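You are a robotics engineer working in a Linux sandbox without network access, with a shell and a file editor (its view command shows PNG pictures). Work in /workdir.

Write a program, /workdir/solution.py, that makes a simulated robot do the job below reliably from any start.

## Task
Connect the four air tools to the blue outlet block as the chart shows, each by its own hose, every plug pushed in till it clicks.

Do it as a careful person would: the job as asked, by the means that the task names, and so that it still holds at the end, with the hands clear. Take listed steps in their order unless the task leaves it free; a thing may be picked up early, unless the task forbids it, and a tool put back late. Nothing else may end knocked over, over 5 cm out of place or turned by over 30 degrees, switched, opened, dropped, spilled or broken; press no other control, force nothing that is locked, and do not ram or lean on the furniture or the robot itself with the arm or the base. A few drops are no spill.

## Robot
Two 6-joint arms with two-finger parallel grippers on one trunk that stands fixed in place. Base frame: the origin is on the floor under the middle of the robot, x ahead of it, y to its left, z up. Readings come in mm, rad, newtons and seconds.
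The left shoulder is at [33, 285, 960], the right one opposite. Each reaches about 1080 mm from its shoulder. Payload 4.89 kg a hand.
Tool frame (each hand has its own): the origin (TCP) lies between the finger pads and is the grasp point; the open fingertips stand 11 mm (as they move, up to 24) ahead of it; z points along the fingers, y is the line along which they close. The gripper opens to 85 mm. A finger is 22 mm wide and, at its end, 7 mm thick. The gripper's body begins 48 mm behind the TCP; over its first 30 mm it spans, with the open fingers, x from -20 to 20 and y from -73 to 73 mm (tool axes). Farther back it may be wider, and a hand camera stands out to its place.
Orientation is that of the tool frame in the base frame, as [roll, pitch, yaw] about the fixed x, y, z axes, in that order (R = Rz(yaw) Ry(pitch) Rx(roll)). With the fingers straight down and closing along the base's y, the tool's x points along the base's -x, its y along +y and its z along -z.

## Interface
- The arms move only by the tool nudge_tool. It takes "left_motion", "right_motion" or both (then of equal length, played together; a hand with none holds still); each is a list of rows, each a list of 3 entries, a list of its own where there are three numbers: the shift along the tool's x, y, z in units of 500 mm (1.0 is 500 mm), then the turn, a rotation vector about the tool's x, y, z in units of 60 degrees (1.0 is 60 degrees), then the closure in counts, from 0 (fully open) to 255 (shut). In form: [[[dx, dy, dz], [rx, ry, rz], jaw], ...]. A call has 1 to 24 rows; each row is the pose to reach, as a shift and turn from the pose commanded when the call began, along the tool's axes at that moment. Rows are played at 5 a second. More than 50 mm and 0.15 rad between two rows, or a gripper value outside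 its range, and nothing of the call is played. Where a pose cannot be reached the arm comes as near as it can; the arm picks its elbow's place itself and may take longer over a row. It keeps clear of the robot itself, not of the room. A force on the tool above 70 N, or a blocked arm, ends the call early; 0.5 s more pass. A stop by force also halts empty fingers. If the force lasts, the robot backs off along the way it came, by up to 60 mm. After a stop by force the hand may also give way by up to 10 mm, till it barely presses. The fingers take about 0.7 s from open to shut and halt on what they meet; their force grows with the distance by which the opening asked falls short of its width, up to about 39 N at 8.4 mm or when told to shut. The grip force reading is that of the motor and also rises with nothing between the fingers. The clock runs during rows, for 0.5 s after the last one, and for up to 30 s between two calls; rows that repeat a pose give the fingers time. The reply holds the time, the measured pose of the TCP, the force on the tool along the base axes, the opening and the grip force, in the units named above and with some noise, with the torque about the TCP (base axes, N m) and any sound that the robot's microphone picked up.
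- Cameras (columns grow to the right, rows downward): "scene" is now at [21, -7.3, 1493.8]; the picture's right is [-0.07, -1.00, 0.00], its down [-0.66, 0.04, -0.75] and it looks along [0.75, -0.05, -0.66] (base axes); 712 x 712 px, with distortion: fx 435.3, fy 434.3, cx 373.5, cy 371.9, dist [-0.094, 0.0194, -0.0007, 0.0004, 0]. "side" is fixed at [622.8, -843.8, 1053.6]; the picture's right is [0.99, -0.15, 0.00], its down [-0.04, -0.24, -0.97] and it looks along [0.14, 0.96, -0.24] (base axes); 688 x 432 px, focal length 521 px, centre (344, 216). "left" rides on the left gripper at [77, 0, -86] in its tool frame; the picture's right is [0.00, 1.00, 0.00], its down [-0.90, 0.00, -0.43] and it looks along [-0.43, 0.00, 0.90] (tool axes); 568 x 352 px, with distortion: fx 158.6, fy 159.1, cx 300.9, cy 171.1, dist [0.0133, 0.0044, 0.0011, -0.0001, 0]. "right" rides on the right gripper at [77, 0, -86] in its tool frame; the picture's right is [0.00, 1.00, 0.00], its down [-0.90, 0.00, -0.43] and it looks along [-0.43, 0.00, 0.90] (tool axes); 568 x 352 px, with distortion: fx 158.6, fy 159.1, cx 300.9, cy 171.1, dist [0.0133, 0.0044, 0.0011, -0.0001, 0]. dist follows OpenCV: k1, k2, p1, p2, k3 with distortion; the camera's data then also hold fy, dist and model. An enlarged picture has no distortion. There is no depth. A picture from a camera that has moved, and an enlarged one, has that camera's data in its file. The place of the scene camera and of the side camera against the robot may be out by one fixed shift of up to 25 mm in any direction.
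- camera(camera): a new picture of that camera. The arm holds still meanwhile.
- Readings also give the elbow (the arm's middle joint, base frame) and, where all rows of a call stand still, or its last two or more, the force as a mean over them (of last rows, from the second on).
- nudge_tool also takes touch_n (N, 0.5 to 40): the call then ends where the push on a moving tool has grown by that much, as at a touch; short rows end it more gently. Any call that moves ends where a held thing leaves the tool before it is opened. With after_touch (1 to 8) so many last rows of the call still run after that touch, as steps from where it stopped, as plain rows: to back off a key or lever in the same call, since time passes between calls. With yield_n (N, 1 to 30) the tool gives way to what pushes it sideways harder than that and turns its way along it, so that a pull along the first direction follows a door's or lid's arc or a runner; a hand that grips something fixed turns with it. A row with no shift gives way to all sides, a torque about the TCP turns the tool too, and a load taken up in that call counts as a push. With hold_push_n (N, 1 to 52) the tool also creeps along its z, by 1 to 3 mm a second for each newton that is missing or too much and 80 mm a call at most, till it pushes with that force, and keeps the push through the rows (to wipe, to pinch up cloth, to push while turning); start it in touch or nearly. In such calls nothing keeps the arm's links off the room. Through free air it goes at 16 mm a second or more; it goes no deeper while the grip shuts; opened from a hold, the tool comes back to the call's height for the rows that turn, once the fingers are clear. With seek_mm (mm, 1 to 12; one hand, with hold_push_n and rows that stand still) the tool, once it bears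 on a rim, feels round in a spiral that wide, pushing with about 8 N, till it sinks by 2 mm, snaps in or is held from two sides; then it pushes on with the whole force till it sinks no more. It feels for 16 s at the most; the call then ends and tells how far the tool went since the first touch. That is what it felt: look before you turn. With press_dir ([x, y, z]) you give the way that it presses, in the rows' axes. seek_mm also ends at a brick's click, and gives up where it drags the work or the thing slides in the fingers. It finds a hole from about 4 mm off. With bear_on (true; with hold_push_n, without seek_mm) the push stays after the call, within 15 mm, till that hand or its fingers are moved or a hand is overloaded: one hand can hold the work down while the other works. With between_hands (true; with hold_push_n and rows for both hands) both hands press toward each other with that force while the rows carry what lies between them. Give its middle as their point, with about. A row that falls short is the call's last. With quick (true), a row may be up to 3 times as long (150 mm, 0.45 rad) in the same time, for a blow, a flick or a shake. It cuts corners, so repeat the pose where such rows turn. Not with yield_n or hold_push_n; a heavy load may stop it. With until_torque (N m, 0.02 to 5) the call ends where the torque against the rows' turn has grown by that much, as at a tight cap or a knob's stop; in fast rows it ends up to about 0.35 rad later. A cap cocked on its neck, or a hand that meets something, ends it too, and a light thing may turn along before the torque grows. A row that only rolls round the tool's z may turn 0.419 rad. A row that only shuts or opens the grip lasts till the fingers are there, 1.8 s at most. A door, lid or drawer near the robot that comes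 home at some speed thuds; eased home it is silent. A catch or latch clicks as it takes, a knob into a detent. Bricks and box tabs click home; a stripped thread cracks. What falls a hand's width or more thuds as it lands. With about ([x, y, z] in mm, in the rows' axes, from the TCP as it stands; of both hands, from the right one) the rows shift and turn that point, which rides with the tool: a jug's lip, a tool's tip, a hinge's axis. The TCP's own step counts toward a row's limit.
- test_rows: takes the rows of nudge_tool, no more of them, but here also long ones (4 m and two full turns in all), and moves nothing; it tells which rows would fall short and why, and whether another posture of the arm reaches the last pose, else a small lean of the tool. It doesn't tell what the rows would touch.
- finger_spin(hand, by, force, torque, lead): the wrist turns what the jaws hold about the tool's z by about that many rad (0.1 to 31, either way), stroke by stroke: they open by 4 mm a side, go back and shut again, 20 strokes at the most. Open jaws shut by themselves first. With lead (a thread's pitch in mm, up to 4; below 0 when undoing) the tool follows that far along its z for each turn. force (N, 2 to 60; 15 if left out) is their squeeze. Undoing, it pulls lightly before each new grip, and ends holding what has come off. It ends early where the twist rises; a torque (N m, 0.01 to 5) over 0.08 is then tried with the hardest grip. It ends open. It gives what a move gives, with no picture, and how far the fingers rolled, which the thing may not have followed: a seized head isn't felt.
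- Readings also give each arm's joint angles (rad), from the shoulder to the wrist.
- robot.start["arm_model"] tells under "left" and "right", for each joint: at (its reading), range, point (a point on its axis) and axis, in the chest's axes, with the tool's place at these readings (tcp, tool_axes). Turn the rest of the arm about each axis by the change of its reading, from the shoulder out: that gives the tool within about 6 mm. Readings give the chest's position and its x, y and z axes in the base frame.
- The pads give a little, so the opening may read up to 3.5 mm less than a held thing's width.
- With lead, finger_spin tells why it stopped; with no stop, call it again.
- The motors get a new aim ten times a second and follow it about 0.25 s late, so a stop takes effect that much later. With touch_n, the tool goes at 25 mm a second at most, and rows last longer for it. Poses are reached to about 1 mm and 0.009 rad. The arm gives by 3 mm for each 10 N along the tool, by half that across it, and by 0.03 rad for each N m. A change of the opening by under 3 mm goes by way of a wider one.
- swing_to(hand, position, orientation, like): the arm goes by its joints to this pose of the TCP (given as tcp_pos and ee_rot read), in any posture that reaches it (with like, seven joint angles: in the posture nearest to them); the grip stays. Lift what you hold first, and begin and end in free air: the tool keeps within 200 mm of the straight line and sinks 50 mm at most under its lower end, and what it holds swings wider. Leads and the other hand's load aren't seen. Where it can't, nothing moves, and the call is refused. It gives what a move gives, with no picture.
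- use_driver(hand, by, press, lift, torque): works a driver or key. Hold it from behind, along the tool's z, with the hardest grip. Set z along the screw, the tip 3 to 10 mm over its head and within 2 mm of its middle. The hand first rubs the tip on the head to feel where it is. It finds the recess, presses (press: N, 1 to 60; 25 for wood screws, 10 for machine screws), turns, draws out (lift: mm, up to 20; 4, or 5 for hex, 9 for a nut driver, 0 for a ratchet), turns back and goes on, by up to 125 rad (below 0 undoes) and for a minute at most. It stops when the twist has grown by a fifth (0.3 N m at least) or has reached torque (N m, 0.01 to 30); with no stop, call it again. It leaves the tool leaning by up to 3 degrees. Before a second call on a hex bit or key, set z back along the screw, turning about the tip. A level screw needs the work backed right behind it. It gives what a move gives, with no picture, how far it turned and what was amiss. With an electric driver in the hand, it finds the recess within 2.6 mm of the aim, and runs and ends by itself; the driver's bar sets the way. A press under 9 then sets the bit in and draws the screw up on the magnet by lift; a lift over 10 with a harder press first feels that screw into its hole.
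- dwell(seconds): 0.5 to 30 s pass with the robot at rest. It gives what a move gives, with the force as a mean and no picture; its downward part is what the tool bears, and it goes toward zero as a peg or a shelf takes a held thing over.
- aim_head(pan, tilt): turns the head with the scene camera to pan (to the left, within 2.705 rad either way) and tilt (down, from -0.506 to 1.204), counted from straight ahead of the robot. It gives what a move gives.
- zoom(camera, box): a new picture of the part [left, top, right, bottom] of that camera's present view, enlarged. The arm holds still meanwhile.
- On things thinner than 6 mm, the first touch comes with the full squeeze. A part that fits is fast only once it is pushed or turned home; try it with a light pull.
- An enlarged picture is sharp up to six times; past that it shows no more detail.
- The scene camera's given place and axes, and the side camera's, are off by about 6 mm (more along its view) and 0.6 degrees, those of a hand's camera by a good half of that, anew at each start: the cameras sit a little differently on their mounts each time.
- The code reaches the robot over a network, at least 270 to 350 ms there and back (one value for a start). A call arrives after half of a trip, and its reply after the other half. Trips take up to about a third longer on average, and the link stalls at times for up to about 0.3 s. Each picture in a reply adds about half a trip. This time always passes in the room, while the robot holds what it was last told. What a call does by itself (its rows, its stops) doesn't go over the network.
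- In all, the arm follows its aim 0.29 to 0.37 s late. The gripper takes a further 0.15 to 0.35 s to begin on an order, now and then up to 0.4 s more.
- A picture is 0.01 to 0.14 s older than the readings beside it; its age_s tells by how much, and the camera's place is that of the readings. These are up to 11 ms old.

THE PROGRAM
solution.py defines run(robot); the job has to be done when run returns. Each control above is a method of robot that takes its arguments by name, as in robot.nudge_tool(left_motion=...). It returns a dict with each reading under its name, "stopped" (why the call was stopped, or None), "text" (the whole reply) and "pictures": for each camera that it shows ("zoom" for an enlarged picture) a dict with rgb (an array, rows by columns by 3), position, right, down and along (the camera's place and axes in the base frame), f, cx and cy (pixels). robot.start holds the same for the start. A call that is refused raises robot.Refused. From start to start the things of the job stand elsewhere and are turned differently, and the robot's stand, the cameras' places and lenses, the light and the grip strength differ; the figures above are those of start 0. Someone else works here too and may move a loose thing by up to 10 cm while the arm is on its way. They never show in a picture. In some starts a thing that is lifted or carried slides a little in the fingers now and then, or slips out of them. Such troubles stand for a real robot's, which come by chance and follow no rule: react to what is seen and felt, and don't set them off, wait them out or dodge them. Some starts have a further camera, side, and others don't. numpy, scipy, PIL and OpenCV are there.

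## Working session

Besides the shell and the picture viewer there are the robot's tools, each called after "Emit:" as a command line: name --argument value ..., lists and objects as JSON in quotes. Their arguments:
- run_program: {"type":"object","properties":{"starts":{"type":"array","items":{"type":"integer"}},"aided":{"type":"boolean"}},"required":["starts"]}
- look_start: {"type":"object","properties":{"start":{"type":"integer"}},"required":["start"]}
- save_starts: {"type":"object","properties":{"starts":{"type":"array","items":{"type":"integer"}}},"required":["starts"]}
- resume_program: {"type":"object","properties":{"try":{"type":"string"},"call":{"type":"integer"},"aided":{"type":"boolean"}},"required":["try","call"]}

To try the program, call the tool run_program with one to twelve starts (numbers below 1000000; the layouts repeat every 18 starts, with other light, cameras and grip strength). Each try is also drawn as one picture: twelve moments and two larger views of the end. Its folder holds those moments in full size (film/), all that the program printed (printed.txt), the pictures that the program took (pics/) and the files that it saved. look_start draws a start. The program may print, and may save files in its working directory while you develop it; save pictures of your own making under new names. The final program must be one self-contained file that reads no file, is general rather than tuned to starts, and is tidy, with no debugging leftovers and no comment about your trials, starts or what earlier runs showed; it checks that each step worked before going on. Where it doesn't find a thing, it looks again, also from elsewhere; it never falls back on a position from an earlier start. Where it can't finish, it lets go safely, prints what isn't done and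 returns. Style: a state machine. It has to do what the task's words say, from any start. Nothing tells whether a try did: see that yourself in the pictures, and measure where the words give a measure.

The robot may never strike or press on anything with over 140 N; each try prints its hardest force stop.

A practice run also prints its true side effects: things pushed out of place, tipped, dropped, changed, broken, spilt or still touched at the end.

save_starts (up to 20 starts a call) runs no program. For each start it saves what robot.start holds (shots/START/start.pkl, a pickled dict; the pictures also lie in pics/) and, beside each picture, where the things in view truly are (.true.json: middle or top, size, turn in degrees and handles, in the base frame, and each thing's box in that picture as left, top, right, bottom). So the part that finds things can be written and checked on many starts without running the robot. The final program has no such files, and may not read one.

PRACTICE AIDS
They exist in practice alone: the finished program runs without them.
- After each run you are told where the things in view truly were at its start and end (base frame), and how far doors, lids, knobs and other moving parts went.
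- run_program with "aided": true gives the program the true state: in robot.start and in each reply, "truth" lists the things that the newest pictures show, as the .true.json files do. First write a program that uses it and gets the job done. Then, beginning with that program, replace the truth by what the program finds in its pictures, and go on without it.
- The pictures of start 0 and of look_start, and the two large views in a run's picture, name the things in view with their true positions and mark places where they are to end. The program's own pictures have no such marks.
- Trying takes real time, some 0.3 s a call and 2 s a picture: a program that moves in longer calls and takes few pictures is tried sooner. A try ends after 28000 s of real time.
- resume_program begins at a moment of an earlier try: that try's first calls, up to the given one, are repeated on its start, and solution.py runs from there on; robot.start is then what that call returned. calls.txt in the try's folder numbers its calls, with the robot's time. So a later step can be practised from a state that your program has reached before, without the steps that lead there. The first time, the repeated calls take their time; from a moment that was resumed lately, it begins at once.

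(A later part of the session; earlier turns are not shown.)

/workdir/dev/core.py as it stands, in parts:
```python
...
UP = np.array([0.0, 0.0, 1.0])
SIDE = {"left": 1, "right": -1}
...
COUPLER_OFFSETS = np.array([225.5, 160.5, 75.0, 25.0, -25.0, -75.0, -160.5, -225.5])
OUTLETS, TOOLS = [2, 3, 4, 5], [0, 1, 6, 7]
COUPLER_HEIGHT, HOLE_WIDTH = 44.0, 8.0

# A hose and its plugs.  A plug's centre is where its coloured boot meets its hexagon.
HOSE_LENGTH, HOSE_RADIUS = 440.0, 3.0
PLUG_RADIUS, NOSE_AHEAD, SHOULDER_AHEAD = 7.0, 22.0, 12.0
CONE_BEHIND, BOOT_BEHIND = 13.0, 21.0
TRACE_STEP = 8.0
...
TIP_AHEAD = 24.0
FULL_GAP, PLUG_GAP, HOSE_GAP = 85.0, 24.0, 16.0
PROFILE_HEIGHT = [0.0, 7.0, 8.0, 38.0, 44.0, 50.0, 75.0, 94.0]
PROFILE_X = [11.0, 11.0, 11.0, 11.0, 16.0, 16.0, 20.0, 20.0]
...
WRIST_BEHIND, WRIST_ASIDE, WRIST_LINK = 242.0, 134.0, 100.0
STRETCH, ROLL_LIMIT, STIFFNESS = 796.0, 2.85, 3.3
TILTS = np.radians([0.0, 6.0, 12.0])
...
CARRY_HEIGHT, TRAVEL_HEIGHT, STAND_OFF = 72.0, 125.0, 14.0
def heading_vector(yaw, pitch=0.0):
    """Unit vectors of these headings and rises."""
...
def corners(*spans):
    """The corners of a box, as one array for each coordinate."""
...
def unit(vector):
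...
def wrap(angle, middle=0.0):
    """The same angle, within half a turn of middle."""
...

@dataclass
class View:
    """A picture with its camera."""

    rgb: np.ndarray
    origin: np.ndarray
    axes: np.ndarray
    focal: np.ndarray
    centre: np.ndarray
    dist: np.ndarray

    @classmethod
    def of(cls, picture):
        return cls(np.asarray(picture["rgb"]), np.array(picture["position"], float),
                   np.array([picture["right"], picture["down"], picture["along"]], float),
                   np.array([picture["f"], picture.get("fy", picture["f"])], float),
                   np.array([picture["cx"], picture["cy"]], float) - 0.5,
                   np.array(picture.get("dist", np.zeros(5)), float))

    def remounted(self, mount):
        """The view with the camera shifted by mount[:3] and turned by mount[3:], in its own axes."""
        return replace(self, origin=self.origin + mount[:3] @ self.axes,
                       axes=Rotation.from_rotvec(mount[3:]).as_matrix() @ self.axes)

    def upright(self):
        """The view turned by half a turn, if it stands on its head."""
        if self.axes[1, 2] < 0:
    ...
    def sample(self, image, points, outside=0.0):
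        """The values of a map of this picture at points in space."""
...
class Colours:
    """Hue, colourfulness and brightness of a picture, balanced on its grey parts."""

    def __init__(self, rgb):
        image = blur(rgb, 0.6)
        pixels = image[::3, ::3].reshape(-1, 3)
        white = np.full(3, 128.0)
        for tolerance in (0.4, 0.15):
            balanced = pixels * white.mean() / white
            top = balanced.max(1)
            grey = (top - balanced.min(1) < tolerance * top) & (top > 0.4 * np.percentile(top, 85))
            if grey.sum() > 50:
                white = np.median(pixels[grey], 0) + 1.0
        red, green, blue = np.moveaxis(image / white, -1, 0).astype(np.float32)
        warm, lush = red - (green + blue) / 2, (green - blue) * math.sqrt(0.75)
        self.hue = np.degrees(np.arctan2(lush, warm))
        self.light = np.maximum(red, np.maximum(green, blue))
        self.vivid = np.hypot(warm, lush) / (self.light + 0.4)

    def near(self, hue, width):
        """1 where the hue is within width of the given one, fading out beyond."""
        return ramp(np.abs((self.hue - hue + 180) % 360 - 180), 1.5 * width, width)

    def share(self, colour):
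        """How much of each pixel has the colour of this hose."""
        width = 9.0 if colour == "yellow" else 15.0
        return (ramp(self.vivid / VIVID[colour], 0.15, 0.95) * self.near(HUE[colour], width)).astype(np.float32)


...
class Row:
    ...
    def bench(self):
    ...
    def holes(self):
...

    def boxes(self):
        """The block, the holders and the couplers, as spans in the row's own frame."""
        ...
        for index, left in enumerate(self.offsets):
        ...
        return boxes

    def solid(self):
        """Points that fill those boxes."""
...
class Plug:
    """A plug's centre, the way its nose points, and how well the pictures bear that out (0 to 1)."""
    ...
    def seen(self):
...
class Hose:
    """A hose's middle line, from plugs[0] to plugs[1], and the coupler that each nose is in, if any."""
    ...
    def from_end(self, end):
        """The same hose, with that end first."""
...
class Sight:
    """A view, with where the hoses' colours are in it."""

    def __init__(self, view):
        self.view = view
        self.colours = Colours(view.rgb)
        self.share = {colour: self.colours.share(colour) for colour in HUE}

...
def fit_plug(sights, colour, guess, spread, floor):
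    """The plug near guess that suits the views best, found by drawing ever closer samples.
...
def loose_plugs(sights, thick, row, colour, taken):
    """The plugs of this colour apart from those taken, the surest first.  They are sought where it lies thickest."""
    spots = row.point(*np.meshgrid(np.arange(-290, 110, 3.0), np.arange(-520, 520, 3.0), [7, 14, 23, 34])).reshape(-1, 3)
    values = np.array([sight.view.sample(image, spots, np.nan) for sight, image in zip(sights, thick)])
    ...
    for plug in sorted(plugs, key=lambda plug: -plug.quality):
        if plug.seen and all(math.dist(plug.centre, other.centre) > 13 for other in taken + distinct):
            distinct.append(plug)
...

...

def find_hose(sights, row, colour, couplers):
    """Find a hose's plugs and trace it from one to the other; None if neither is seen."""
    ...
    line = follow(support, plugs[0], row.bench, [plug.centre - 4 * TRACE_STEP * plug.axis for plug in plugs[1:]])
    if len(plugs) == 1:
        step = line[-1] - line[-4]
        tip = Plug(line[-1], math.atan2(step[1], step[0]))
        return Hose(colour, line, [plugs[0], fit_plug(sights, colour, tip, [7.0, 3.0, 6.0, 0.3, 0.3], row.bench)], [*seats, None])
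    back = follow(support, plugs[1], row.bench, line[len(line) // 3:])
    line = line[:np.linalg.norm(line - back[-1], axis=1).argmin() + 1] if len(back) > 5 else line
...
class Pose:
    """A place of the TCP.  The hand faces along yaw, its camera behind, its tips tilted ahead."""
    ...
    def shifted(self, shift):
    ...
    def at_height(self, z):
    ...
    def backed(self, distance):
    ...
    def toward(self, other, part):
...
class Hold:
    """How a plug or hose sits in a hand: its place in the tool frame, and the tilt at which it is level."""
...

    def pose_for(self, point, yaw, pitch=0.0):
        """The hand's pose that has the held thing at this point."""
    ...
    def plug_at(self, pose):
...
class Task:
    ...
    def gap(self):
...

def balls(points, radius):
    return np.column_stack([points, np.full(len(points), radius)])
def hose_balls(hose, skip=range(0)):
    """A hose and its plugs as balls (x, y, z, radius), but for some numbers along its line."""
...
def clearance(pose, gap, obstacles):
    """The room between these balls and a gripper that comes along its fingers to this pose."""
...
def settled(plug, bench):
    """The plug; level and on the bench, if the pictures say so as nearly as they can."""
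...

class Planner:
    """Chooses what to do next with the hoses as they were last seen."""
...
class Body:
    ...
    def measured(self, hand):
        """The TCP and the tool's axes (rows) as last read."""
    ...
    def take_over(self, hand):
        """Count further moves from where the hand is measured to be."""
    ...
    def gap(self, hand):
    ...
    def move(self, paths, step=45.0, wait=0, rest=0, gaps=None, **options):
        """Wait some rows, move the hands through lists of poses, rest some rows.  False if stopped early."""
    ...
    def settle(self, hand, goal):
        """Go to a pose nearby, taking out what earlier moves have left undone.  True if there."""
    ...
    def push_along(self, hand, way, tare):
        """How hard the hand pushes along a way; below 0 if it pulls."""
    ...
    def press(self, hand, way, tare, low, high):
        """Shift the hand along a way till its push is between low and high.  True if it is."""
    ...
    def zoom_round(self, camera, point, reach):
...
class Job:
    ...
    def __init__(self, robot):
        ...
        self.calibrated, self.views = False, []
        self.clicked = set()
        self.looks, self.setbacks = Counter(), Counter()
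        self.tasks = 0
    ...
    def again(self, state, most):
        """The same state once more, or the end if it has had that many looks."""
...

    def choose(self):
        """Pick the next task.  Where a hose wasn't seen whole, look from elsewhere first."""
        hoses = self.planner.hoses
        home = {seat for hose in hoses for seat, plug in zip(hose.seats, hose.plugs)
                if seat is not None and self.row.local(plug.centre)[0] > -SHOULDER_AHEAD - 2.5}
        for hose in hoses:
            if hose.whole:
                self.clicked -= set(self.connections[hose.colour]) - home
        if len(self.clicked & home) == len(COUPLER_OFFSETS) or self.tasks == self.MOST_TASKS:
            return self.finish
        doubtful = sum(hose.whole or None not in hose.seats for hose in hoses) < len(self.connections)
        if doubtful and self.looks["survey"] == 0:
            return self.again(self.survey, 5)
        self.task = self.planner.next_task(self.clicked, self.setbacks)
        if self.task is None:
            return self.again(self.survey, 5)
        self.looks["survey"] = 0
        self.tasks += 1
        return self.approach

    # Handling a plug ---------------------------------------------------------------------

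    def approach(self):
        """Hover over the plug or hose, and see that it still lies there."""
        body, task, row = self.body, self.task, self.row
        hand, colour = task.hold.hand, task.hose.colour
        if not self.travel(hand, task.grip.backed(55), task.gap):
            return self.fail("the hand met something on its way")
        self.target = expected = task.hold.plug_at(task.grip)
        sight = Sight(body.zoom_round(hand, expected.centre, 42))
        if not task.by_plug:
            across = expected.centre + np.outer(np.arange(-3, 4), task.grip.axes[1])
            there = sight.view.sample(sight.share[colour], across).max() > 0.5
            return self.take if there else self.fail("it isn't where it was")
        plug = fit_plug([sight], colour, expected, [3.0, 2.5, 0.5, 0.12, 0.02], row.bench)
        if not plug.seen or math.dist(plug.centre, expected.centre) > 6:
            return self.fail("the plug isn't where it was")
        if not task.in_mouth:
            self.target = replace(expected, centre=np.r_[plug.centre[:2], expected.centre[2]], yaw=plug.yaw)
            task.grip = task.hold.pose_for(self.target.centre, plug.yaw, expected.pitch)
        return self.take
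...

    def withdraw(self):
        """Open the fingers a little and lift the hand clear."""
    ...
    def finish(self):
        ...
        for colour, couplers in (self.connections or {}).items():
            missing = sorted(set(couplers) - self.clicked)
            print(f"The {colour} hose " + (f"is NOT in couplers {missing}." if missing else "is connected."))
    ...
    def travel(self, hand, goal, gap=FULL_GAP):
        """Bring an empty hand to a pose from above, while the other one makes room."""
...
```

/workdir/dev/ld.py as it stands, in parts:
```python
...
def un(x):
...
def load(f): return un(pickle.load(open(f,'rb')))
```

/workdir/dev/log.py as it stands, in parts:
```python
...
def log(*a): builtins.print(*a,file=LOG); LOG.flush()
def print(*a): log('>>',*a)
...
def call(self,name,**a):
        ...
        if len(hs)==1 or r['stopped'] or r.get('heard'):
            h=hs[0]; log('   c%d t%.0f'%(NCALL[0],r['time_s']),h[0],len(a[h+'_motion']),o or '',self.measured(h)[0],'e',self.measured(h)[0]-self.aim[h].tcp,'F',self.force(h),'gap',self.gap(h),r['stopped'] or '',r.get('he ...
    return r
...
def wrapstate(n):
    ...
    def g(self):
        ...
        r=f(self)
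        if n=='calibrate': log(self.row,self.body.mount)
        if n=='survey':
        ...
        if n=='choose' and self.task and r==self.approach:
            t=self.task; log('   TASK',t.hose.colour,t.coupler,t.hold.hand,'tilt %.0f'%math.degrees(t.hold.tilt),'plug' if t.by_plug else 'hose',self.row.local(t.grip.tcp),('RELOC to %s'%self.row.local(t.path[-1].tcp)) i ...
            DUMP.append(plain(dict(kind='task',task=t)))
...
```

View /workdir/dev/a.png

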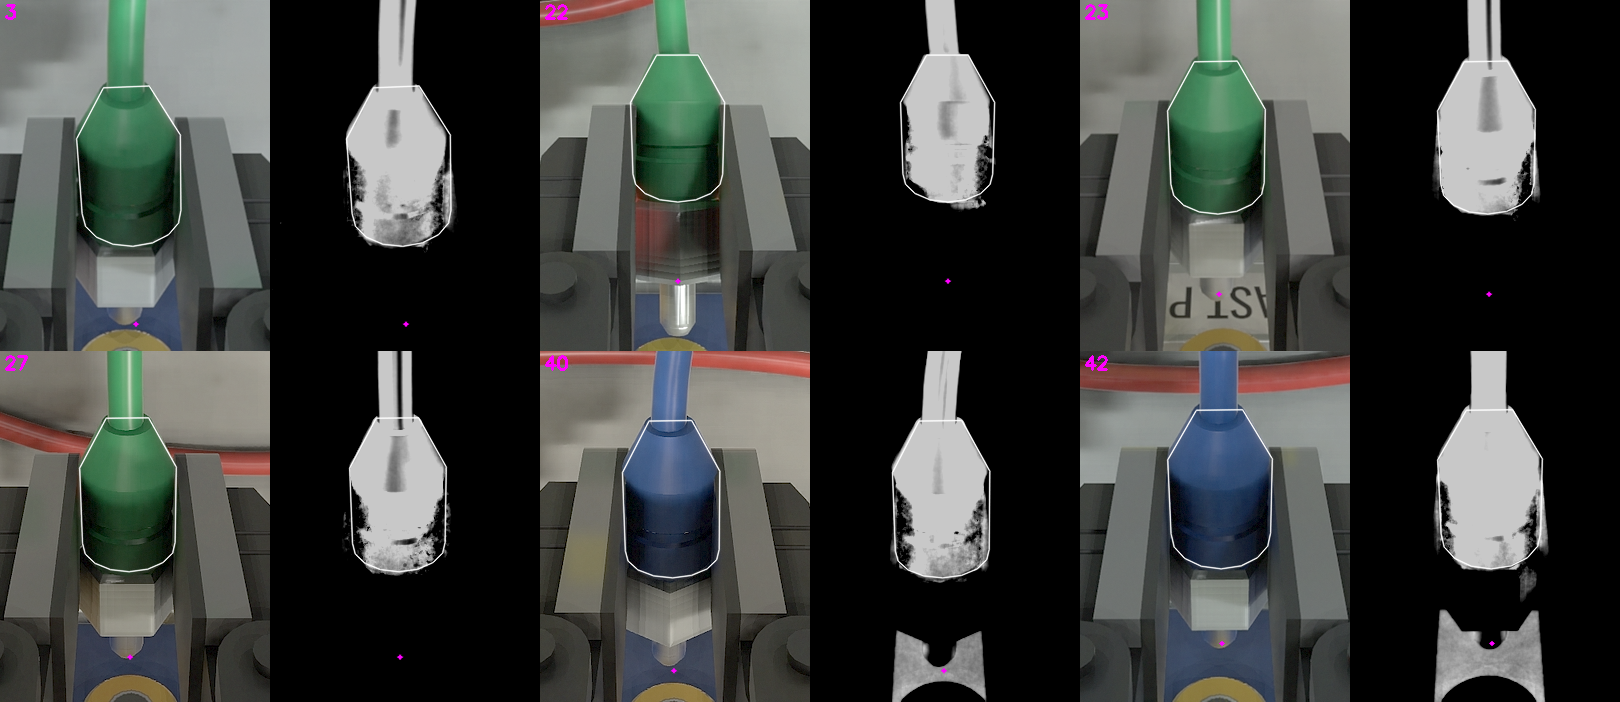

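```bash
cd /workdir; mkdir -p old; cp -r src old/src_009; python - <<'E'
import re
p='src/10_head.py'; s=open(p).read()
s=s.replace("""COUPLER_HEIGHT, HOLE_WIDTH = 44.0, 8.0
""","""COUPLER_HEIGHT, HOLE_WIDTH = 44.0, 8.0
# The part of the bench that things may lie on: how far it goes before the holes, and to either side.
BENCH_FRONT, BENCH_SIDE = 235.0, 430.0
""")
s=s.replace("""FULL_GAP, PLUG_GAP, HOSE_GAP = 85.0, 24.0, 16.0
""","""FULL_GAP, SLIDE_GAP, PLUG_GAP, HOSE_GAP = 85.0, 24.0, 21.0, 14.0
# How far behind a plug's centre the TCP is when the fingers hold its boot, and when they push its tail.
BOOT_GRIP, TAIL_GRIP = 13.5, 34.0
""")
open(p,'w').write(s)

p='src/20_view.py'; s=open(p).read()
s=s.replace('''    """Hue, colourfulness and brightness of a picture, balanced on its grey parts."""

    def __init__(self, rgb):''','''    """Hue, colourfulness and brightness of a picture, balanced on its grey parts.  Colours darker than dim count less."""

    def __init__(self, rgb, dim=0.4):''')
s=s.replace("(self.light + 0.4)","(self.light + dim)")
open(p,'w').write(s)

p='src/30_row.py'; s=open(p).read()
s=s.replace('''    def boxes(self):''','''    def inset(self, points):
        """How far these points are from the bench's edges; below 0 beyond them."""
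        local = self.local(points)
        return np.minimum(local[..., 0] + BENCH_FRONT, BENCH_SIDE - np.abs(local[..., 1]))

    def boxes(self):''')
open(p,'w').write(s)

p='src/50_hoses.py'; s=open(p).read()
s=s.replace('''    def __init__(self, view):
        self.view = view
        self.colours = Colours(view.rgb)''','''    def __init__(self, view, dim=0.4):
        self.view = view
        self.colours = Colours(view.rgb, dim)''')
s=s.replace("np.arange(-290, 110, 3.0)","np.arange(-BENCH_FRONT - 10, 110, 3.0)")
s=s.replace("""        if plug.seen and all(math.dist(plug.centre, other.centre) > 13 for other in taken + distinct):""","""        if (plug.seen and row.local(plug.centre)[0] > -BENCH_FRONT - 12
                and all(math.dist(plug.centre, other.centre) > 13 for other in taken + distinct)):""")
s=s.replace('''    if len(plugs) == 1:
        step = line[-1] - line[-4]
        tip = Plug(line[-1], math.atan2(step[1], step[0]))
        return Hose(colour, line, [plugs[0], fit_plug(sights, colour, tip, [7.0, 3.0, 6.0, 0.3, 0.3], row.bench)], [*seats, None])
''','''    if len(plugs) == 1:
        line, plug = far_end(sights, row, colour, line)
        return Hose(colour, line, [plugs[0], plug], [*seats, None])
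''')
s=s.replace('''def find_hose(''','''def far_end(sights, row, colour, line):
    """The line and the plug at its end.  A hose that hangs over the edge is taken as going straight on."""
    over = np.flatnonzero(row.inset(line[8:]) < -15)
    line = line[:8 + over[0]] if len(over) else line
    step = line[-1] - line[-4]
    tip = Plug(line[-1], math.atan2(step[1], step[0]))
    if not len(over):
        return line, fit_plug(sights, colour, tip, [7.0, 3.0, 6.0, 0.3, 0.3], row.bench)
    missing = (HOSE_LENGTH + 2 * BOOT_BEHIND) / TRACE_STEP - len(line)
    line = np.vstack([line, tip.centre + np.outer(TRACE_STEP * np.arange(1, missing), tip.axis)])
    return line, replace(tip, centre=line[-1])


def find_hose(''')
open(p,'w').write(s)

p='src/55_plan.py'; s=open(p).read()
a=s.index('    @classmethod\n    def deepest'); b=s.index('    def pose_for')
s=s[:a]+'''    @classmethod
    def deepest(cls, hand, tilt, radius, ahead):
        """The hold in which the fingertips just reach what a thing of this radius lies on."""
        depth = TIP_AHEAD - radius
        offset = [ahead + depth * math.sin(tilt), 0.0, -depth * math.cos(tilt) - PROFILE_X[0] * math.sin(tilt)]
        return cls(hand, Pose(np.zeros(3), 0.0, tilt).axes @ offset, tilt)

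'''+s[b:]
a=s.index('@dataclass\nclass Task'); b=s.index('def balls')
s=s[:a]+'''@dataclass
class Task:
    """Take the first plug of a hose to its coupler; or, with a path, take it or its hose to a free place.

    The fingers come down, open by gap, at the first pose of way_in, and close at its last.
    """

    hose: Hose
    coupler: int
    hold: Hold
    way_in: list
    gap: float
    on_boot: bool = True
    path: list = None

    @property
    def grip(self):
        return self.way_in[-1]

    @property
    def in_mouth(self):
        """Whether the plug's nose is in the coupler already."""
        return self.hose.seats[0] is not None


'''+s[b:]
a=s.index('class Planner'); 
s=s[:a]+'''def dragged(line, shifts):
    """For each shift of a line's last point, where the line then lies (seen from above).  Its last part is stiff."""
    points = np.repeat(line[None, :, :2], len(shifts), axis=0)
    stiff = max(len(line) - 9, 0)
    for _ in range(12):
        points[:, stiff:] += shifts[:, None, :2] / 12
        for k in range(stiff - 1, -1, -1):
            points[:, k] = points[:, k + 1] + TRACE_STEP * unit(points[:, k] - points[:, k + 1])
    return points


class Planner:
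    """Chooses what to do next with the hoses as they were last seen."""

    def __init__(self, row, shoulders, connections, hoses):
        self.row, self.shoulders, self.connections, self.hoses = row, shoulders, connections, hoses
        self.solid = balls(row.solid(), 3.0)

    def reaches(self, hand, pose):
        along = pose.axes[2]
        wrist = pose.tcp - WRIST_BEHIND * along - self.shoulders[hand]
        swing = math.atan2(wrist[1], wrist[0]) + SIDE[hand] * math.asin(WRIST_ASIDE / math.hypot(*wrist[:2]))
        outward = heading_vector(swing)
        link = unit(np.cross(heading_vector(swing + math.pi / 2), along))
        arm = wrist - math.copysign(WRIST_LINK, link @ outward) * link
        return math.hypot(arm @ outward, arm[2]) < STRETCH and abs(pose.yaw - swing) < ROLL_LIMIT

    def others(self, hose):
        return [other for other in self.hoses if other.colour != hose.colour]

    def firm(self, hose):
        """What doesn't give way to the fingers: the fixtures, and the plugs in them but for this hose's first."""
        plugs = [plug for other in self.hoses for plug, seat in zip(other.plugs, other.seats)
                 if seat is not None and plug is not hose.plugs[0]]
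        return np.vstack([self.solid, *(balls(plug.points() - back * plug.axis, PLUG_RADIUS + 1)
                                        for plug in plugs for back in (0, 16))])

    def limp(self, hose, skip):
        """What does give way: all the hoses, but for a stretch of this one."""
        return np.vstack([hose_balls(hose, skip), *map(hose_balls, self.others(hose))])

    def coupler_for(self, hose):
        """The coupler for a hose's first plug: the one it is in, the one still free, or the one on its side."""
        couplers = self.connections[hose.colour]
        if hose.seats[0] is not None:
            return hose.seats[0]
        if hose.seats[1] is not None:
            return next(k for k in couplers if k != hose.seats[1])
        first, last = self.row.local(hose.line[[0, -1]])[:, 1]
        return couplers[0] if first > last else couplers[1]

    # Getting hold of a plug ------------------------------------------------------------

    def plug_holds(self, plug, coupler=None, behind=BOOT_GRIP):
        """The holds in which one hand reaches this plug and that coupler, the handiest first."""
        left = plug.centre[1] + self.row.holes[coupler][1] if coupler is not None else plug.centre[1]
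        for tilt, hand in itertools.product(TILTS, sorted(SIDE, key=lambda hand: -SIDE[hand] * left)):
            hold = Hold.deepest(hand, tilt, PLUG_RADIUS, behind)
            poses = [hold.pose_for(plug.centre, plug.yaw, plug.pitch)]
            if coupler is not None:
                poses.append(hold.pose_for(self.row.holes[coupler], self.row.yaw))
            if all(self.reaches(hand, pose) and self.reaches(hand, pose.backed(70)) for pose in poses):
                yield hold

    @staticmethod
    def slides(hose, grip):
        """Ways along the bench to this grip on a hose's first plug: along the hose, or from before the nose."""
        track = [grip]
        for index in range(4, min(15, len(hose.line) - 1)):
            way = hose.line[index - 1] - hose.line[index + 1]
            yaw = wrap(math.atan2(way[1], way[0]), track[0].yaw)
            track.insert(0, Pose(np.r_[hose.line[index, :2], grip.tcp[2]], yaw, grip.tilt))
            yield [*track[:-2:3], grip] if index > 4 else [track[0], grip]
        for distance in (39, 50, 65, 80):
            yield [grip.shifted(part * distance * heading_vector(grip.yaw)) for part in (1.0, 0.66, 0.33, 0.0)]

    def plug_task(self, hose, coupler=None):
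        """A task in which the fingers get at the boot of a hose's first plug; or None."""
        plug = settled(hose.plugs[0], self.row.bench)
        if not plug.seen or abs(plug.pitch) > 0.5:
            return None
        firm, limp = self.firm(hose), self.limp(hose, range(20))
        for hold in self.plug_holds(plug, coupler):
            grip = hold.pose_for(plug.centre, plug.yaw, plug.pitch)
            if clearance(grip, PLUG_GAP, firm) < 1:
                continue
            if clearance(grip, PLUG_GAP, limp) > 1:
                return Task(hose, self.coupler_for(hose), hold, [grip], PLUG_GAP)
            for way in self.slides(hose, grip) if abs(plug.pitch) < 0.25 else ():
                if (clearance(way[0], HOSE_GAP, limp) > 1.5 and self.reaches(hold.hand, way[0].backed(55))
                        and all(clearance(pose, SLIDE_GAP, firm) > 1 for pose in way)):
                    return Task(hose, self.coupler_for(hose), hold, way, HOSE_GAP)
        return None

    def seating_task(self, hose, by_tail):
        """A task that pushes home a plug whose nose is in its coupler: by its boot, or from behind by its tail."""
        plug = hose.plugs[0]
        for hold in self.plug_holds(plug, behind=TAIL_GRIP if by_tail else BOOT_GRIP):
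            grip = hold.pose_for(plug.centre, self.row.yaw)
            return Task(hose, hose.seats[0], hold, [grip], PLUG_GAP, not by_tail)
        return None

    def way_out(self, task, z):
        """The poses that draw a gripped plug out from under other hoses and bring it to z, in front of the couplers."""
        grip, heading = task.grip, heading_vector(task.grip.yaw)
        way = task.way_in[::-1] if (task.way_in[0].tcp - grip.tcp) @ heading < 0 else [grip]
        firm, limp = self.firm(task.hose), self.limp(task.hose, range(20))
        cover = limp[limp[:, 2] > task.hold.plug_at(grip).centre[2] + 4]
        for _ in range(6):
            nose = task.hold.plug_at(way[-1]).points()[4:] + 7 * heading_vector(way[-1].yaw)
            back = way[-1].shifted(-8 * heading_vector(way[-1].yaw))
            if cKDTree(cover[:, :2]).query(nose[:, :2])[0].min() > 9 or clearance(back, PLUG_GAP, firm) < 1:
                break
            way.append(back)
        lifted = way[-1].backed(max(self.row.bench + CARRY_HEIGHT + 17 - grip.tcp[2], 10.0))
        ahead = max(self.row.local(task.hold.plug_at(lifted).centre)[0] + 50, 0.0) * self.row.axes[0]
        return [*(pose.shifted(1.5 * UP) for pose in way[1:]), lifted, lifted.shifted(-ahead).at_height(z)]

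    # Making room -------------------------------------------------------------------------

    def freedom(self, hose, places):
        """How good these places are for a hose's first plug to lie at."""
        limp = self.limp(hose, range(len(hose.line) - 25))
        to_limp, to_firm = (cKDTree(things[:, :2]).query(places[:, :2])[0] for things in (limp, self.firm(hose)))
        return (np.minimum(to_limp, 35) + np.minimum(to_firm, 65) + np.minimum(self.row.inset(places), 65)
                - np.maximum(self.row.local(places)[:, 0] + 20, 0))

    def tether(self, hose, index, points):
        """How much hose is to spare when its point of this number is at these points and its far plug stays."""
        far = max(len(hose.line) - 6, 0)
        return 0.92 * TRACE_STEP * (far - index) - np.linalg.norm(points - hose.line[far], axis=-1)

    def laying_path(self, hose, hold, start):
        """The poses that lay a hose's first plug, carried at this pose, at a free place nearby; or None."""
        row, seated, held = self.row, hose.seats[1] is not None, hold.plug_at(start).centre
        places = row.point(*np.meshgrid(np.arange(-170, -59, 10.0), np.arange(-370, 371, 10.0)), PLUG_RADIUS).reshape(-1, 3)
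        ways = places - (hose.line[-15:][0] if seated else hose.line[-1])
        spare = self.tether(hose, 0, places)
        merit = (self.freedom(hose, places) - 0.15 * np.linalg.norm(places - held, axis=1)
                 - 0.1 * np.maximum(spare - 80, 0) - 1000 * (seated & (spare < 0)))
        for index in np.argsort(-merit)[:400]:
            plug = Plug(places[index], math.atan2(ways[index, 1], ways[index, 0]))
            spot = hold.pose_for(plug.centre, plug.yaw)
            if self.reaches(hold.hand, spot) and any(self.plug_holds(plug, self.coupler_for(hose))):
                return [spot.at_height(start.tcp[2]), spot]
        return None

    def hose_grips(self, hose):
        """Where the fingers get at a hose, from its first plug on: the number along its line, the hold and the pose."""
        firm = self.firm(hose)
        for index in range(4, len(hose.line) - 12):
            way = unit(hose.line[index - 1] - hose.line[index + 1])
            point = hose.line[index] - UP * np.clip(hose.line[index, 2] - self.row.bench - HOSE_RADIUS, 0, 3)
            obstacles = np.vstack([firm, self.limp(hose, range(index - 6, index + 7))])
            hands = sorted(SIDE, key=lambda hand: -SIDE[hand] * point[1])
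            for hand, turn in itertools.product(hands, (0.0, math.pi)):
                hold = Hold.deepest(hand, 0.0, HOSE_RADIUS, 0.0)
                grip = hold.pose_for(point, math.atan2(way[1], way[0]) + turn)
                if (abs(way[2]) < 0.45 and self.row.inset(point) > 0 and self.reaches(hand, grip.backed(30))
                        and clearance(grip, HOSE_GAP, obstacles) > 1.5):
                    yield index, hold, grip
                    break

    def drawing_task(self, hose, index, hold, grip):
        """The task that draws a hose, gripped like this, low over the bench so as to free its plug best; and its merit."""
        shifts = corners(*[np.arange(-220, 221, 20)] * 2, (0,)).T
        lengths = np.linalg.norm(shifts, axis=1)
        pushed = unit(shifts) @ unit(hose.line[index - 1] - hose.line[index + 1])
        spare = self.tether(hose, index, hose.line[index] + shifts)
        keep = ((lengths > 25) & (lengths < 230) & ((pushed < 0.1) | (index < 10))
                & (self.row.inset(grip.tcp + shifts) > 30) & ((spare > 0) | (hose.seats[1] is None)))
        shifts, lengths, spare = shifts[keep], lengths[keep], spare[keep]
        lines = dragged(hose.line[:index + 1], shifts)
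        places = np.column_stack([lines[:, 0], np.full(len(lines), self.row.bench + PLUG_RADIUS)])
        limp = self.limp(hose, range(len(hose.line)))
        swept = grip.tcp[:2] + shifts[:, None, :2] * np.linspace(0, 1, 12)[:, None]
        met = cKDTree(limp[limp[:, 2] > grip.tcp[2] - 12, :2]).query(swept)[0] < 14
        merit = (self.freedom(hose, places) - 0.1 * lengths - 0.1 * np.maximum(spare - 60, 0) - 0.1 * TRACE_STEP * index
                 - 0.5 * np.where(met.any(1), lengths * (1 - met.argmax(1) / 12), 0.0))
        firm, best = self.firm(hose), (None, -np.inf)
        for k in np.argsort(-merit):
            if merit[k] < best[1]:
                break
            way = lines[k, 0] - lines[k, 2]
            useful = any(self.plug_holds(Plug(places[k], math.atan2(way[1], way[0])), self.coupler_for(hose)))
            path = [grip.shifted(14 * UP + part * shifts[k]) for part in np.linspace(0, 1, 8)]
            if (merit[k] - 60 * (not useful) > best[1] and self.reaches(hold.hand, path[-1].backed(30))
                    and all(clearance(pose.shifted(-12 * UP), HOSE_GAP, firm) > 1 for pose in path)):
                task = Task(hose, self.coupler_for(hose), hold, [grip], HOSE_GAP, False, [path[0], path[-1], grip.shifted(shifts[k])])
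                best = task, merit[k] - 60 * (not useful)
        return best

    def relocation(self, hose, spurned):
        """A task that brings a hose's first plug to a free place, passing over so many better ones."""
        tasks, last = [], -3
        for index, hold, grip in self.hose_grips(hose):
            if index >= last + 3 and len(tasks) < 5:
                tasks.append(self.drawing_task(hose, index, hold, grip))
                last = index
        tasks = [task for task, _ in sorted(tasks, key=lambda choice: -choice[1]) if task]
        if task := self.plug_task(hose):
            way = self.way_out(task, self.row.bench + CARRY_HEIGHT + 17)
            if path := self.laying_path(hose, task.hold, way[-1]):
                tasks.insert(0, replace(task, path=[*way, *path]))
        return tasks[spurned % len(tasks)] if tasks else None

    # The order of the work ---------------------------------------------------------------

    def cost(self, hose):
        """How much trouble it makes for the rest to connect a hose's first plug now."""
        row, coupler, cost = self.row, self.coupler_for(hose), 0.0
        leg = row.offsets[coupler]
        for other in (other.from_end(end) for other in self.others(hose) for end in (0, 1) if other.seats[end] is None):
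            (ahead, left, _), (_, far, _) = row.local(other.line[[0, -1]])
            goal = row.offsets[self.coupler_for(other)]
            if (left - leg) * (goal - leg) < 0 and (left - leg) * (far - leg) < 0:
                cost += abs(goal - leg)  # That hose would have to be hooked round this one.
            cost += (abs(left - leg) < 50) * np.interp(ahead, [-110, -60], [15, 120])
        if hose.seats[1] is None:
            cost += 0.3 * max(HOSE_LENGTH - 100 - math.dist(row.holes[coupler], hose.line[-1]), 0)
            cost -= 0.7 * max(85 - row.inset(hose.line).min(), 0)
        for other in self.others(hose):
            apart, nearest = cKDTree(hose.line[:25, :2]).query(other.line[:, :2])
            cost += 15 * np.any((apart < 7) & (other.line[:, 2] > hose.line[nearest, 2] + 1.5))
        return cost - 0.7 * max(60 - abs(row.inset(hose.line[0])), 0)

    def next_task(self, clicked, setbacks):
        """The best task, given the finished couplers and how often each other one was tried; or None."""
        choices = []
        for hose in (hose.from_end(end) for hose in self.hoses for end in (0, 1)):
            coupler = self.coupler_for(hose)
            tries = setbacks[coupler]
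            if coupler in clicked:
                continue
            if hose.seats[0] is not None:
                task, cost = self.seating_task(hose, tries % 2), -200.0
            else:
                task = self.plug_task(hose, coupler) if tries % 4 < 3 else None
                cost = self.cost(hose) + (20 * (len(task.way_in) > 1) if task else 130) + 150 * (not hose.whole)
            choices.append((cost + 50 * tries, hose, task, tries))
        for _, hose, task, tries in sorted(choices, key=lambda choice: choice[0]):
            if task is None and hose.seats[0] is None:
                task = self.relocation(hose, tries // 2)
            if task:
                return task
        return None


'''
open(p,'w').write(s)

p='src/70_job.py'; s=open(p).read()
s=s.replace("        self.clicked = set()\n","        self.clicked = {}\n")
a=s.index('    def choose'); b=s.index('    def withdraw')
s=s[:a]+'''    def choose(self):
        """Pick the next task.  Where a hose wasn't seen whole, look from elsewhere first."""
        hoses = self.planner.hoses
        if self.count_seated() == len(COUPLER_OFFSETS) or self.tasks == self.MOST_TASKS:
            return self.finish
        doubtful = sum(hose.whole for hose in hoses) < len(self.connections)
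        if doubtful and self.looks["survey"] == 0:
            return self.again(self.survey, 5)
        self.task = self.planner.next_task(self.clicked, self.setbacks)
        if self.task is None:
            return self.again(self.survey, 5)
        self.looks["survey"] = 0
        self.tasks += 1
        return self.approach

    def count_seated(self):
        """How many clicked plugs are seen as deep as when first seen.  Those that have come out are struck off."""
        count = 0
        for hose in self.planner.hoses:
            out = {seat: -SHOULDER_AHEAD - self.row.local(plug.centre)[0] for seat, plug in zip(hose.seats, hose.plugs)}
            for coupler in set(self.connections[hose.colour]) & set(self.clicked):
                if self.clicked[coupler] is None and coupler in out:
                    self.clicked[coupler] = min(out[coupler], 1.8)
                if coupler in out and out[coupler] < self.clicked[coupler] + 1.0:
                    count += 1
                elif coupler in out or hose.whole:
                    del self.clicked[coupler]
        return count

    # Handling a plug ---------------------------------------------------------------------

    def approach(self):
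        """Hover over the plug or hose, and see that it still lies there."""
        body, task, row = self.body, self.task, self.row
        hand, colour = task.hold.hand, task.hose.colour
        if not self.travel(hand, task.grip.backed(55), task.gap):
            return self.fail("the hand met something on its way")
        self.target = expected = task.hold.plug_at(task.grip)
        sight = Sight(body.zoom_round(hand, expected.centre, 42))
        if not task.on_boot:
            across = task.grip.backed(-20).tcp + np.outer(np.arange(-3, 4), task.grip.axes[1])
            there = sight.view.sample(sight.share[colour], across).max() > 0.5
            return self.take if there or task.in_mouth else self.fail("it isn't where it was")
        plug = fit_plug([sight], colour, expected, [3.0, 2.5, 0.5, 0.12, 0.02], row.bench)
        if not plug.seen or math.dist(plug.centre, expected.centre) > 6:
            return self.fail("the plug isn't where it was")
        if not task.in_mouth:
            self.target = replace(expected, centre=np.r_[plug.centre[:2], expected.centre[2]], yaw=plug.yaw)
            task.way_in[-1] = task.hold.pose_for(self.target.centre, plug.yaw, expected.pitch)
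        return self.take

    def take(self):
        """Go down till the fingertips feel the bench, slide them to their place, and close them."""
        body, task = self.body, self.task
        hand, entry = task.hold.hand, task.way_in[0]
        if len(task.way_in) > 1:
            body.move({hand: [entry.backed(55)]}, step=20.0, rest=1)
        self.tare = body.force(hand)
        body.take_over(hand)
        body.move({hand: [entry, entry.shifted(-2.5 * UP)]}, step=5.0, touch_n=8.0)
        body.take_over(hand)
        if body.aim[hand].tcp[2] > entry.tcp[2] + 2.5:
            return self.fail("the fingers landed on something")
        z = body.aim[hand].tcp[2] + max(body.push_along(hand, -UP, self.tare), 0.0) / STIFFNESS
        if len(task.way_in) > 1 and not body.move({hand: [pose.at_height(z + 0.7) for pose in task.way_in]}, step=5.0,
                                                  wait=3, gaps={hand: SLIDE_GAP}, touch_n=10.0):
            return self.fail("the fingers met something on the bench")
        body.move({hand: [task.grip.at_height(z)]}, rest=1)
        body.move({hand: [body.aim[hand]]}, rest=2, gaps={hand: 0.0})
        if not self.holding():
            return self.fail("the fingers didn't close on it alone")
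        tcp, axes = body.measured(hand)
        task.hold = replace(task.hold, place=axes @ (self.target.centre + 0.7 * UP - tcp) * [1, 0, 1])
        return self.lay_down if task.path else self.push if task.in_mouth else self.carry

    def holding(self):
        task = self.task
        low, high = (12.0, 17.5) if task.on_boot else (1.5, 15.0 if task.in_mouth else 7.5)
        return low < self.body.gap(task.hold.hand) < high

    def before_hole(self, distance):
        """The pose that has the held plug's nose this far in front of its hole."""
        centre = self.row.holes[self.task.coupler] - (NOSE_AHEAD + distance) * self.row.axes[0]
        return self.task.hold.pose_for(centre + 0.3 * UP, self.row.yaw)

    def above_hole(self):
        return self.before_hole(STAND_OFF + 4).shifted((CARRY_HEIGHT - COUPLER_HEIGHT) * UP)

    def carry(self):
        """Lift the plug and bring it in front of its coupler."""
        body, task = self.body, self.task
        above, goal = self.above_hole(), self.before_hole(STAND_OFF)
        path = [*self.planner.way_out(task, above.tcp[2]), above, above.toward(goal, 0.7), goal]
        arrived = body.move({task.hold.hand: path}, step=20.0, rest=2)
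        if not self.holding():
            return self.fail("the plug slipped out")
        return self.line_up if arrived else self.fail("the hand met something on its way")

    def line_up(self):
        """See how the plug sits in the fingers, and set its nose before the hole."""
        body, task = self.body, self.task
        hand = task.hold.hand
        pose = body.pose(hand)
        expected = task.hold.plug_at(pose)
        sight = Sight(body.zoom_round(hand, expected.centre, 32), dim=0.1)
        plug = fit_plug([sight], task.hose.colour, expected, [2.0, 0.7, 0.3, 0.02, 0.02], self.row.bench)
        if not plug.seen or math.dist(plug.centre, expected.centre) > 5:
            return self.put_back("the plug has shifted in the fingers")
        task.hold = replace(task.hold, place=pose.axes @ ((plug.centre + expected.centre) / 2 - pose.tcp))
        self.tare = body.force(hand)
        return self.push if body.settle(hand, self.before_hole(5)) else self.put_back("the coupler is out of reach")

    def depth(self):
        """How far the nose is in its hole, if the plug hasn't slid in the fingers."""
        return (self.body.measured(self.task.hold.hand)[0] - self.before_hole(0).tcp) @ self.row.axes[0]

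    def advance(self, distance):
        """Push on by one step, giving way sideways so that the plug doesn't cant.  Returns the push."""
        body, hand, way = self.body, self.task.hold.hand, self.row.axes[0]
        force = body.force(hand) - self.tare
        give = np.clip(0.25 * (force - (force @ way) * way), -1.5, 1.5)
        body.move({hand: [body.aim[hand].shifted(distance * way + give)]}, step=3.0, rest=2)
        return body.push_along(hand, way, self.tare)

    def push(self):
        """Push the plug in till it snaps and meets its stop; if it bears on the rim instead, feel for the hole."""
        body, task = self.body, self.task
        hand, body.sounds = task.hold.hand, ""
        entered, sought, last = task.in_mouth, False, 22.0
        push = self.advance(max(-self.depth(), 2.0))
        for _ in range(18):
            if "snap" in body.sounds or (task.in_mouth and self.depth() > 10.5):
                last = min(last, self.depth() + 3.5)
            if not self.holding():
                return self.fail("the plug slipped out")
            if push > (17.0 if last < 22 else 30.0) or self.depth() > last:
                break
            entered = entered or (self.depth() > 3.5 and push < 14)
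            if push > 11 and self.depth() < 2 and not entered:
                if sought:
                    break
                body.move({hand: [body.aim[hand]]}, rest=2, hold_push_n=10.0, seek_mm=6.0,
                          press_dir=(body.aim_axes[hand] @ self.row.axes[0]).tolist())
                body.take_over(hand)
                sought = True
            push = self.advance(2.2)
        if "snap" in body.sounds or task.in_mouth:
            return self.try_pull
        if not entered:
            return self.put_back("the plug didn't go in")
        body.press(hand, self.row.axes[0], self.tare, -2.0, 5.0)
        return self.fail("the plug didn't snap in")

    def try_pull(self):
        """Pull lightly on the plug; if it stays in, let it go."""
        body, hand, way = self.body, self.task.hold.hand, self.row.axes[0]
        body.press(hand, way, self.tare, -2.0, 8.0)
        seated = body.measured(hand)[0]
        held = body.press(hand, way, self.tare, -6.5, -1.8)
        if not held or "pop" in body.sounds or (seated - body.measured(hand)[0]) @ way > 3:
            return self.put_back("the plug came out again")
        self.clicked[self.task.coupler] = None
        self.setbacks[self.task.coupler] += self.task.in_mouth
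        print(f"The {self.task.hose.colour} hose has clicked into coupler {self.task.coupler}.")
        return self.withdraw

    def put_back(self, why):
        """Draw the held plug back from the coupler, to lay it down and take it afresh."""
        body, task = self.body, self.task
        print(f"The {task.hose.colour} hose: {why}.")
        body.move({task.hold.hand: [self.before_hole(STAND_OFF + 4)]}, step=6.0)
        above = self.above_hole()
        rest = task.hold.pose_for(self.row.point(-75, self.row.offsets[task.coupler], PLUG_RADIUS), self.row.yaw)
        task.path = [above, *(self.planner.laying_path(task.hose, task.hold, above) or [rest.backed(50), rest])]
        return self.lay_down

    def lay_down(self):
        """Carry what the hand holds along the task's path, and set it on the bench."""
        body, task = self.body, self.task
        hand, (*way, spot) = task.hold.hand, task.path
        self.setbacks[task.coupler] += 1
        body.move({hand: way}, step=16.0)
        body.move({hand: [spot]}, step=5.0, touch_n=6.0)
        return self.withdraw

    def fail(self, why):
        print(f"The {self.task.hose.colour} hose: {why}.")
        self.setbacks[self.task.coupler] += 1
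        return self.withdraw

'''+s[b:]
s=s.replace("set(couplers) - self.clicked)","set(couplers) - set(self.clicked))")
open(p,'w').write(s)

p='dev/log.py'; s=open(p).read()
s=s.replace("'plug' if t.by_plug else 'hose',self.row.local(t.grip.tcp),","'boot' if t.on_boot else 'hose',self.row.local(t.grip.tcp),'slide %.0f'%((t.way_in[0].tcp-t.grip.tcp)@heading_vector(t.grip.yaw)) if len(t.way_in)>1 else '','INMOUTH' if t.in_mouth else '',")
s=s.replace("        if n=='calibrate'","        if n in('take','line_up'): log('   place',self.task.hold.place,'grip',self.body.reading[self.task.hold.hand+'_gripper_force'])\n        if n=='calibrate'")
s=s.replace("r['stopped'] or '',","(r['stopped'] or '')[:60],")
open(p,'w').write(s)
E
cd dev; ./build.sh; cat > t11.py <<'E'
from ld import *
from core import *
import sys,glob,time,re
CON={'yellow':[1,5],'blue':[4,7],'red':[0,3],'green':[2,6]}
SH={'left':np.array([33,285,960.]),'right':np.array([33,-285,960.])}
import core,pickle
def un2(x):
    return [un(d) for d in x if d['kind']=='survey']
for run in sys.argv[1:]:
    r,s=run.split('.'); S=un2(pickle.load(open(f'../runs/{int(r):03d}_start{s}/d.pkl','rb')))
    for i,d in enumerate(S):
        row=d['row']; P=Planner(row,SH,CON,d['hoses']); t0=time.time()
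        cl={k:0 for h in d['hoses'] for k in h.seats if k is not None}
        t=P.next_task(cl,Counter())
        cs=[]
        for h in (h.from_end(e) for h in d['hoses'] for e in (0,1)):
            if h.seats[0] is None:
                k=P.plug_task(h,P.coupler_for(h)); cs.append('%s%d:%.0f%s'%(h.colour[0],P.coupler_for(h),P.cost(h),'X' if k is None else 's%.0f'%((k.way_in[0].tcp-k.grip.tcp)@heading_vector(k.grip.yaw)) if len(k.way_in)>1 else ''))
        if t: P.way_out(t,830)
        print(run,i,' '.join(cs),'=>',t and (t.hose.colour,t.coupler,t.hold.hand[0],round(math.degrees(t.hold.tilt)),t.on_boot,row.local(t.grip.tcp).round().tolist(),t.path and row.local(t.path[-1].tcp).round().tolist()),'%.1fs'%(time.time()-t0))
E
OMP_NUM_THREADS=1 python t11.py 9.22 9.21 11.23 11.40
```

```text
9.22 0 y1:270s39 y5:109 b4:84 b7:304 r3:68X r0:280 g2:98 g6:384 => ('blue', 4, 'l', 0, True, [-104.0, 268.0, 24.0], None) 0.0s
9.22 1 y1:270 b4:69 b7:170 r0:330 r3:83X g6:314 g2:97 => ('blue', 4, 'l', 0, True, [-104.0, 268.0, 24.0], None) 0.0s
9.22 2 y1:270 b4:69s-66 b7:171 r0:345 r3:83X g2:81s39 g6:314 => ('blue', 4, 'l', 0, True, [-104.0, 268.0, 24.0], None) 0.0s
9.22 3 y1:270 b4:69s-66 b7:170 r0:345 r3:83X g6:314 g2:96s39 => ('blue', 4, 'l', 0, True, [-104.0, 268.0, 24.0], None) 0.0s
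9.22 4 y1:270 b4:84 b7:170 r0:265 r3:83X g2:96 g6:314 => ('blue', 4, 'l', 0, True, [-104.0, 268.0, 24.0], None) 0.0s
9.22 5 y1:270 b4:84 b7:-14 r0:265 r3:98X g2:113 => ('blue', 7, 'r', 0, True, [-182.0, -177.0, 24.0], None) 0.0s
9.22 6 y1:200 b4:46 b7:-10 r0:250 r3:98X => ('blue', 7, 'r', 0, True, [-187.0, -173.0, 24.0], None) 0.0s
9.22 7 y1:200 b4:21 b7:-65 r0:15 r3:98X => ('blue', 7, 'r', 0, True, [-132.0, -187.0, 24.0], None) 0.0s
9.22 8 y1:15 b7:0 r0:0 r3:63X => ('blue', 7, 'r', 0, True, [-135.0, -204.0, 24.0], None) 0.0s
9.22 9 y1:15 b7:-2 r0:0 r3:63X => ('blue', 7, 'r', 0, True, [-182.0, -332.0, 24.0], None) 0.0s
9.22 10 y1:15 b7:0 r0:0 r3:63X => ('blue', 7, 'r', 0, True, [-110.0, -318.0, 24.0], None) 0.0s
9.22 11 y1:30 b7:0 r3:45X => ('blue', 7, 'r', 0, True, [-110.0, -318.0, 24.0], None) 0.0s
9.22 12 y1:30X b7:0 r3:-7X => ('blue', 7, 'r', 0, True, [-152.0, -262.0, 24.0], None) 0.0s
9.22 13 y1:60X b7:-40X r3:270 => ('red', 3, 'r', 0, True, [-295.0, -29.0, 31.0], None) 0.1s
9.22 14 y1:45X b7:-24X r3:258 => ('red', 3, 'r', 0, True, [-300.0, -25.0, 24.0], None) 0.0s
9.22 15 y1:60X b7:-38X r3:268 => ('blue', 7, 'l', 0, False, [-213.0, 90.0, 48.0], [-153.0, 130.0, 48.0]) 0.1s
9.22 16 y1:75X b7:-22X r3:250X => ('yellow', 1, 'l', 0, False, [-172.0, 121.0, 83.0], [-33.0, 21.0, 83.0]) 0.2s
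9.22 17 y1:30X b7:-19X r3:-26X => ('yellow', 1, 'r', 0, False, [-35.0, 23.0, 51.0], [-135.0, 143.0, 51.0]) 0.1s
9.22 18 y1:30X b7:-19X r3:-41X => ('yellow', 1, 'r', 0, False, [-34.0, 23.0, 52.0], [-134.0, 143.0, 52.0]) 0.1s
9.22 19 y1:0 b7:379X r3:-28X => ('yellow', 1, 'r', 0, True, [-179.0, -248.0, 24.0], None) 0.0s
9.22 20 y1:15 b7:382X r3:-41X => ('yellow', 1, 'r', 0, True, [-179.0, -248.0, 24.0], None) 0.0s
9.22 21 b7:0X r3:0 => ('red', 3, 'l', 0, True, [-291.0, 140.0, 84.0], None) 0.0s
9.22 22 b7:-32X r3:-37X => ('red', 3, 'l', 0, False, [-234.0, 41.0, 24.0], [-74.0, 181.0, 24.0]) 0.1s
9.22 23 r3:-28X => ('red', 3, 'l', 0, False, [-233.0, 41.0, 24.0], [-113.0, 140.0, 24.0]) 0.1s
9.21 0 y5:147 y1:235 b7:188 b4:125 r0:84 r3:18X g6:85 g2:160X => ('red', 0, 'l', 0, True, [58.0, 379.0, 24.0], None) 0.1s
9.21 1 y5:162 y1:421 b4:153 r0:84 r3:18X g6:100 g2:159X => ('red', 0, 'l', 0, True, [58.0, 379.0, 24.0], None) 0.1s
9.21 2 y5:161 y1:235 r0:84 r3:-17s80 g6:100 g2:59X => ('red', 3, 'r', 0, True, [-60.0, -56.0, 24.0], None) 0.0s
9.21 3 y5:158 y1:235 r3:15 g6:100 g2:60X => ('red', 3, 'r', 0, True, [-78.0, -67.0, 24.0], None) 0.0s
9.21 4 y5:125 y1:235 r3:15s39 g6:100 g2:59X => ('red', 3, 'r', 0, True, [-71.0, -64.0, 24.0], None) 0.0s
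9.21 5 y5:51 y1:235s-18 g6:100 g2:60X => ('yellow', 5, 'r', 0, True, [14.0, -332.0, 24.0], None) 0.0s
9.21 6 y1:235 g6:30 g2:15X => ('green', 6, 'r', 0, True, [-85.0, -266.0, 24.0], None) 0.0s
9.21 7 g6:30 g2:30X => ('green', 6, 'r', 0, True, [-85.0, -265.0, 24.0], None) 0.0s
9.21 8 g2:30 g6:15 => ('green', 6, 'r', 0, True, [-70.0, -255.0, 24.0], None) 0.0s
9.21 9 g2:15 g6:15 => ('green', 2, 'l', 0, True, [-144.0, 153.0, 24.0], None) 0.0s
9.21 10 g2:15 => ('green', 2, 'l', 0, True, [-139.0, 186.0, 24.0], None) 0.0s
9.21 11  => None 0.0s
11.23 0 y5:95X y1:419 b4:35 b7:280s-18 r3:100 r0:331X g6:291 g2:86s-39 => ('blue', 4, 'l', 0, True, [-179.0, 221.0, 24.0], None) 0.0s
11.23 1 y5:95X y1:419 b4:56 b7:281 r0:316X r3:100 g6:306 g2:101s-39 => ('blue', 4, 'l', 0, True, [-197.0, 328.0, 24.0], None) 0.0s
11.23 2 y5:95X y1:434 b4:39 r3:115 r0:65X g6:291 g2:86s-38 => ('blue', 4, 'l', 0, True, [-192.0, 150.0, 24.0], None) 0.0s
11.23 3 y5:110X y1:233 r3:64 r0:65X g6:306 g2:-15s-39 => ('green', 2, 'l', 0, True, [-132.0, 153.0, 24.0], None) 0.0s
11.23 4 y5:110X y1:233 r0:80X r3:79 g2:0s-18 => ('green', 2, 'l', 0, True, [-141.0, 186.0, 24.0], None) 0.0s
11.40 0 y1:270s39 y5:109 b4:84 b7:322 r0:280 r3:68X g6:386 g2:98 => ('blue', 4, 'l', 0, True, [-104.0, 268.0, 24.0], None) 0.0s
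11.40 1 y1:285s39 y5:124 b4:80s39 r0:45 r3:68X g2:104 g6:386 => ('red', 0, 'l', 0, True, [-0.0, 289.0, 24.0], None) 0.0s
11.40 2 y5:124 y1:215s39 b4:80s65 r0:30 r3:68X g6:406 => ('red', 0, 'l', 0, True, [-0.0, 289.0, 24.0], None) 0.0s
11.40 3 y5:98 y1:205s39 b4:65s50 r0:30 r3:83X => ('red', 0, 'l', 0, True, [-0.0, 289.0, 24.0], None) 0.0s
11.40 4 y5:115 y1:-8 b4:65s-83 r0:0 r3:33X => ('yellow', 1, 'l', 0, True, [-131.0, 113.0, 24.0], None) 0.0s
```

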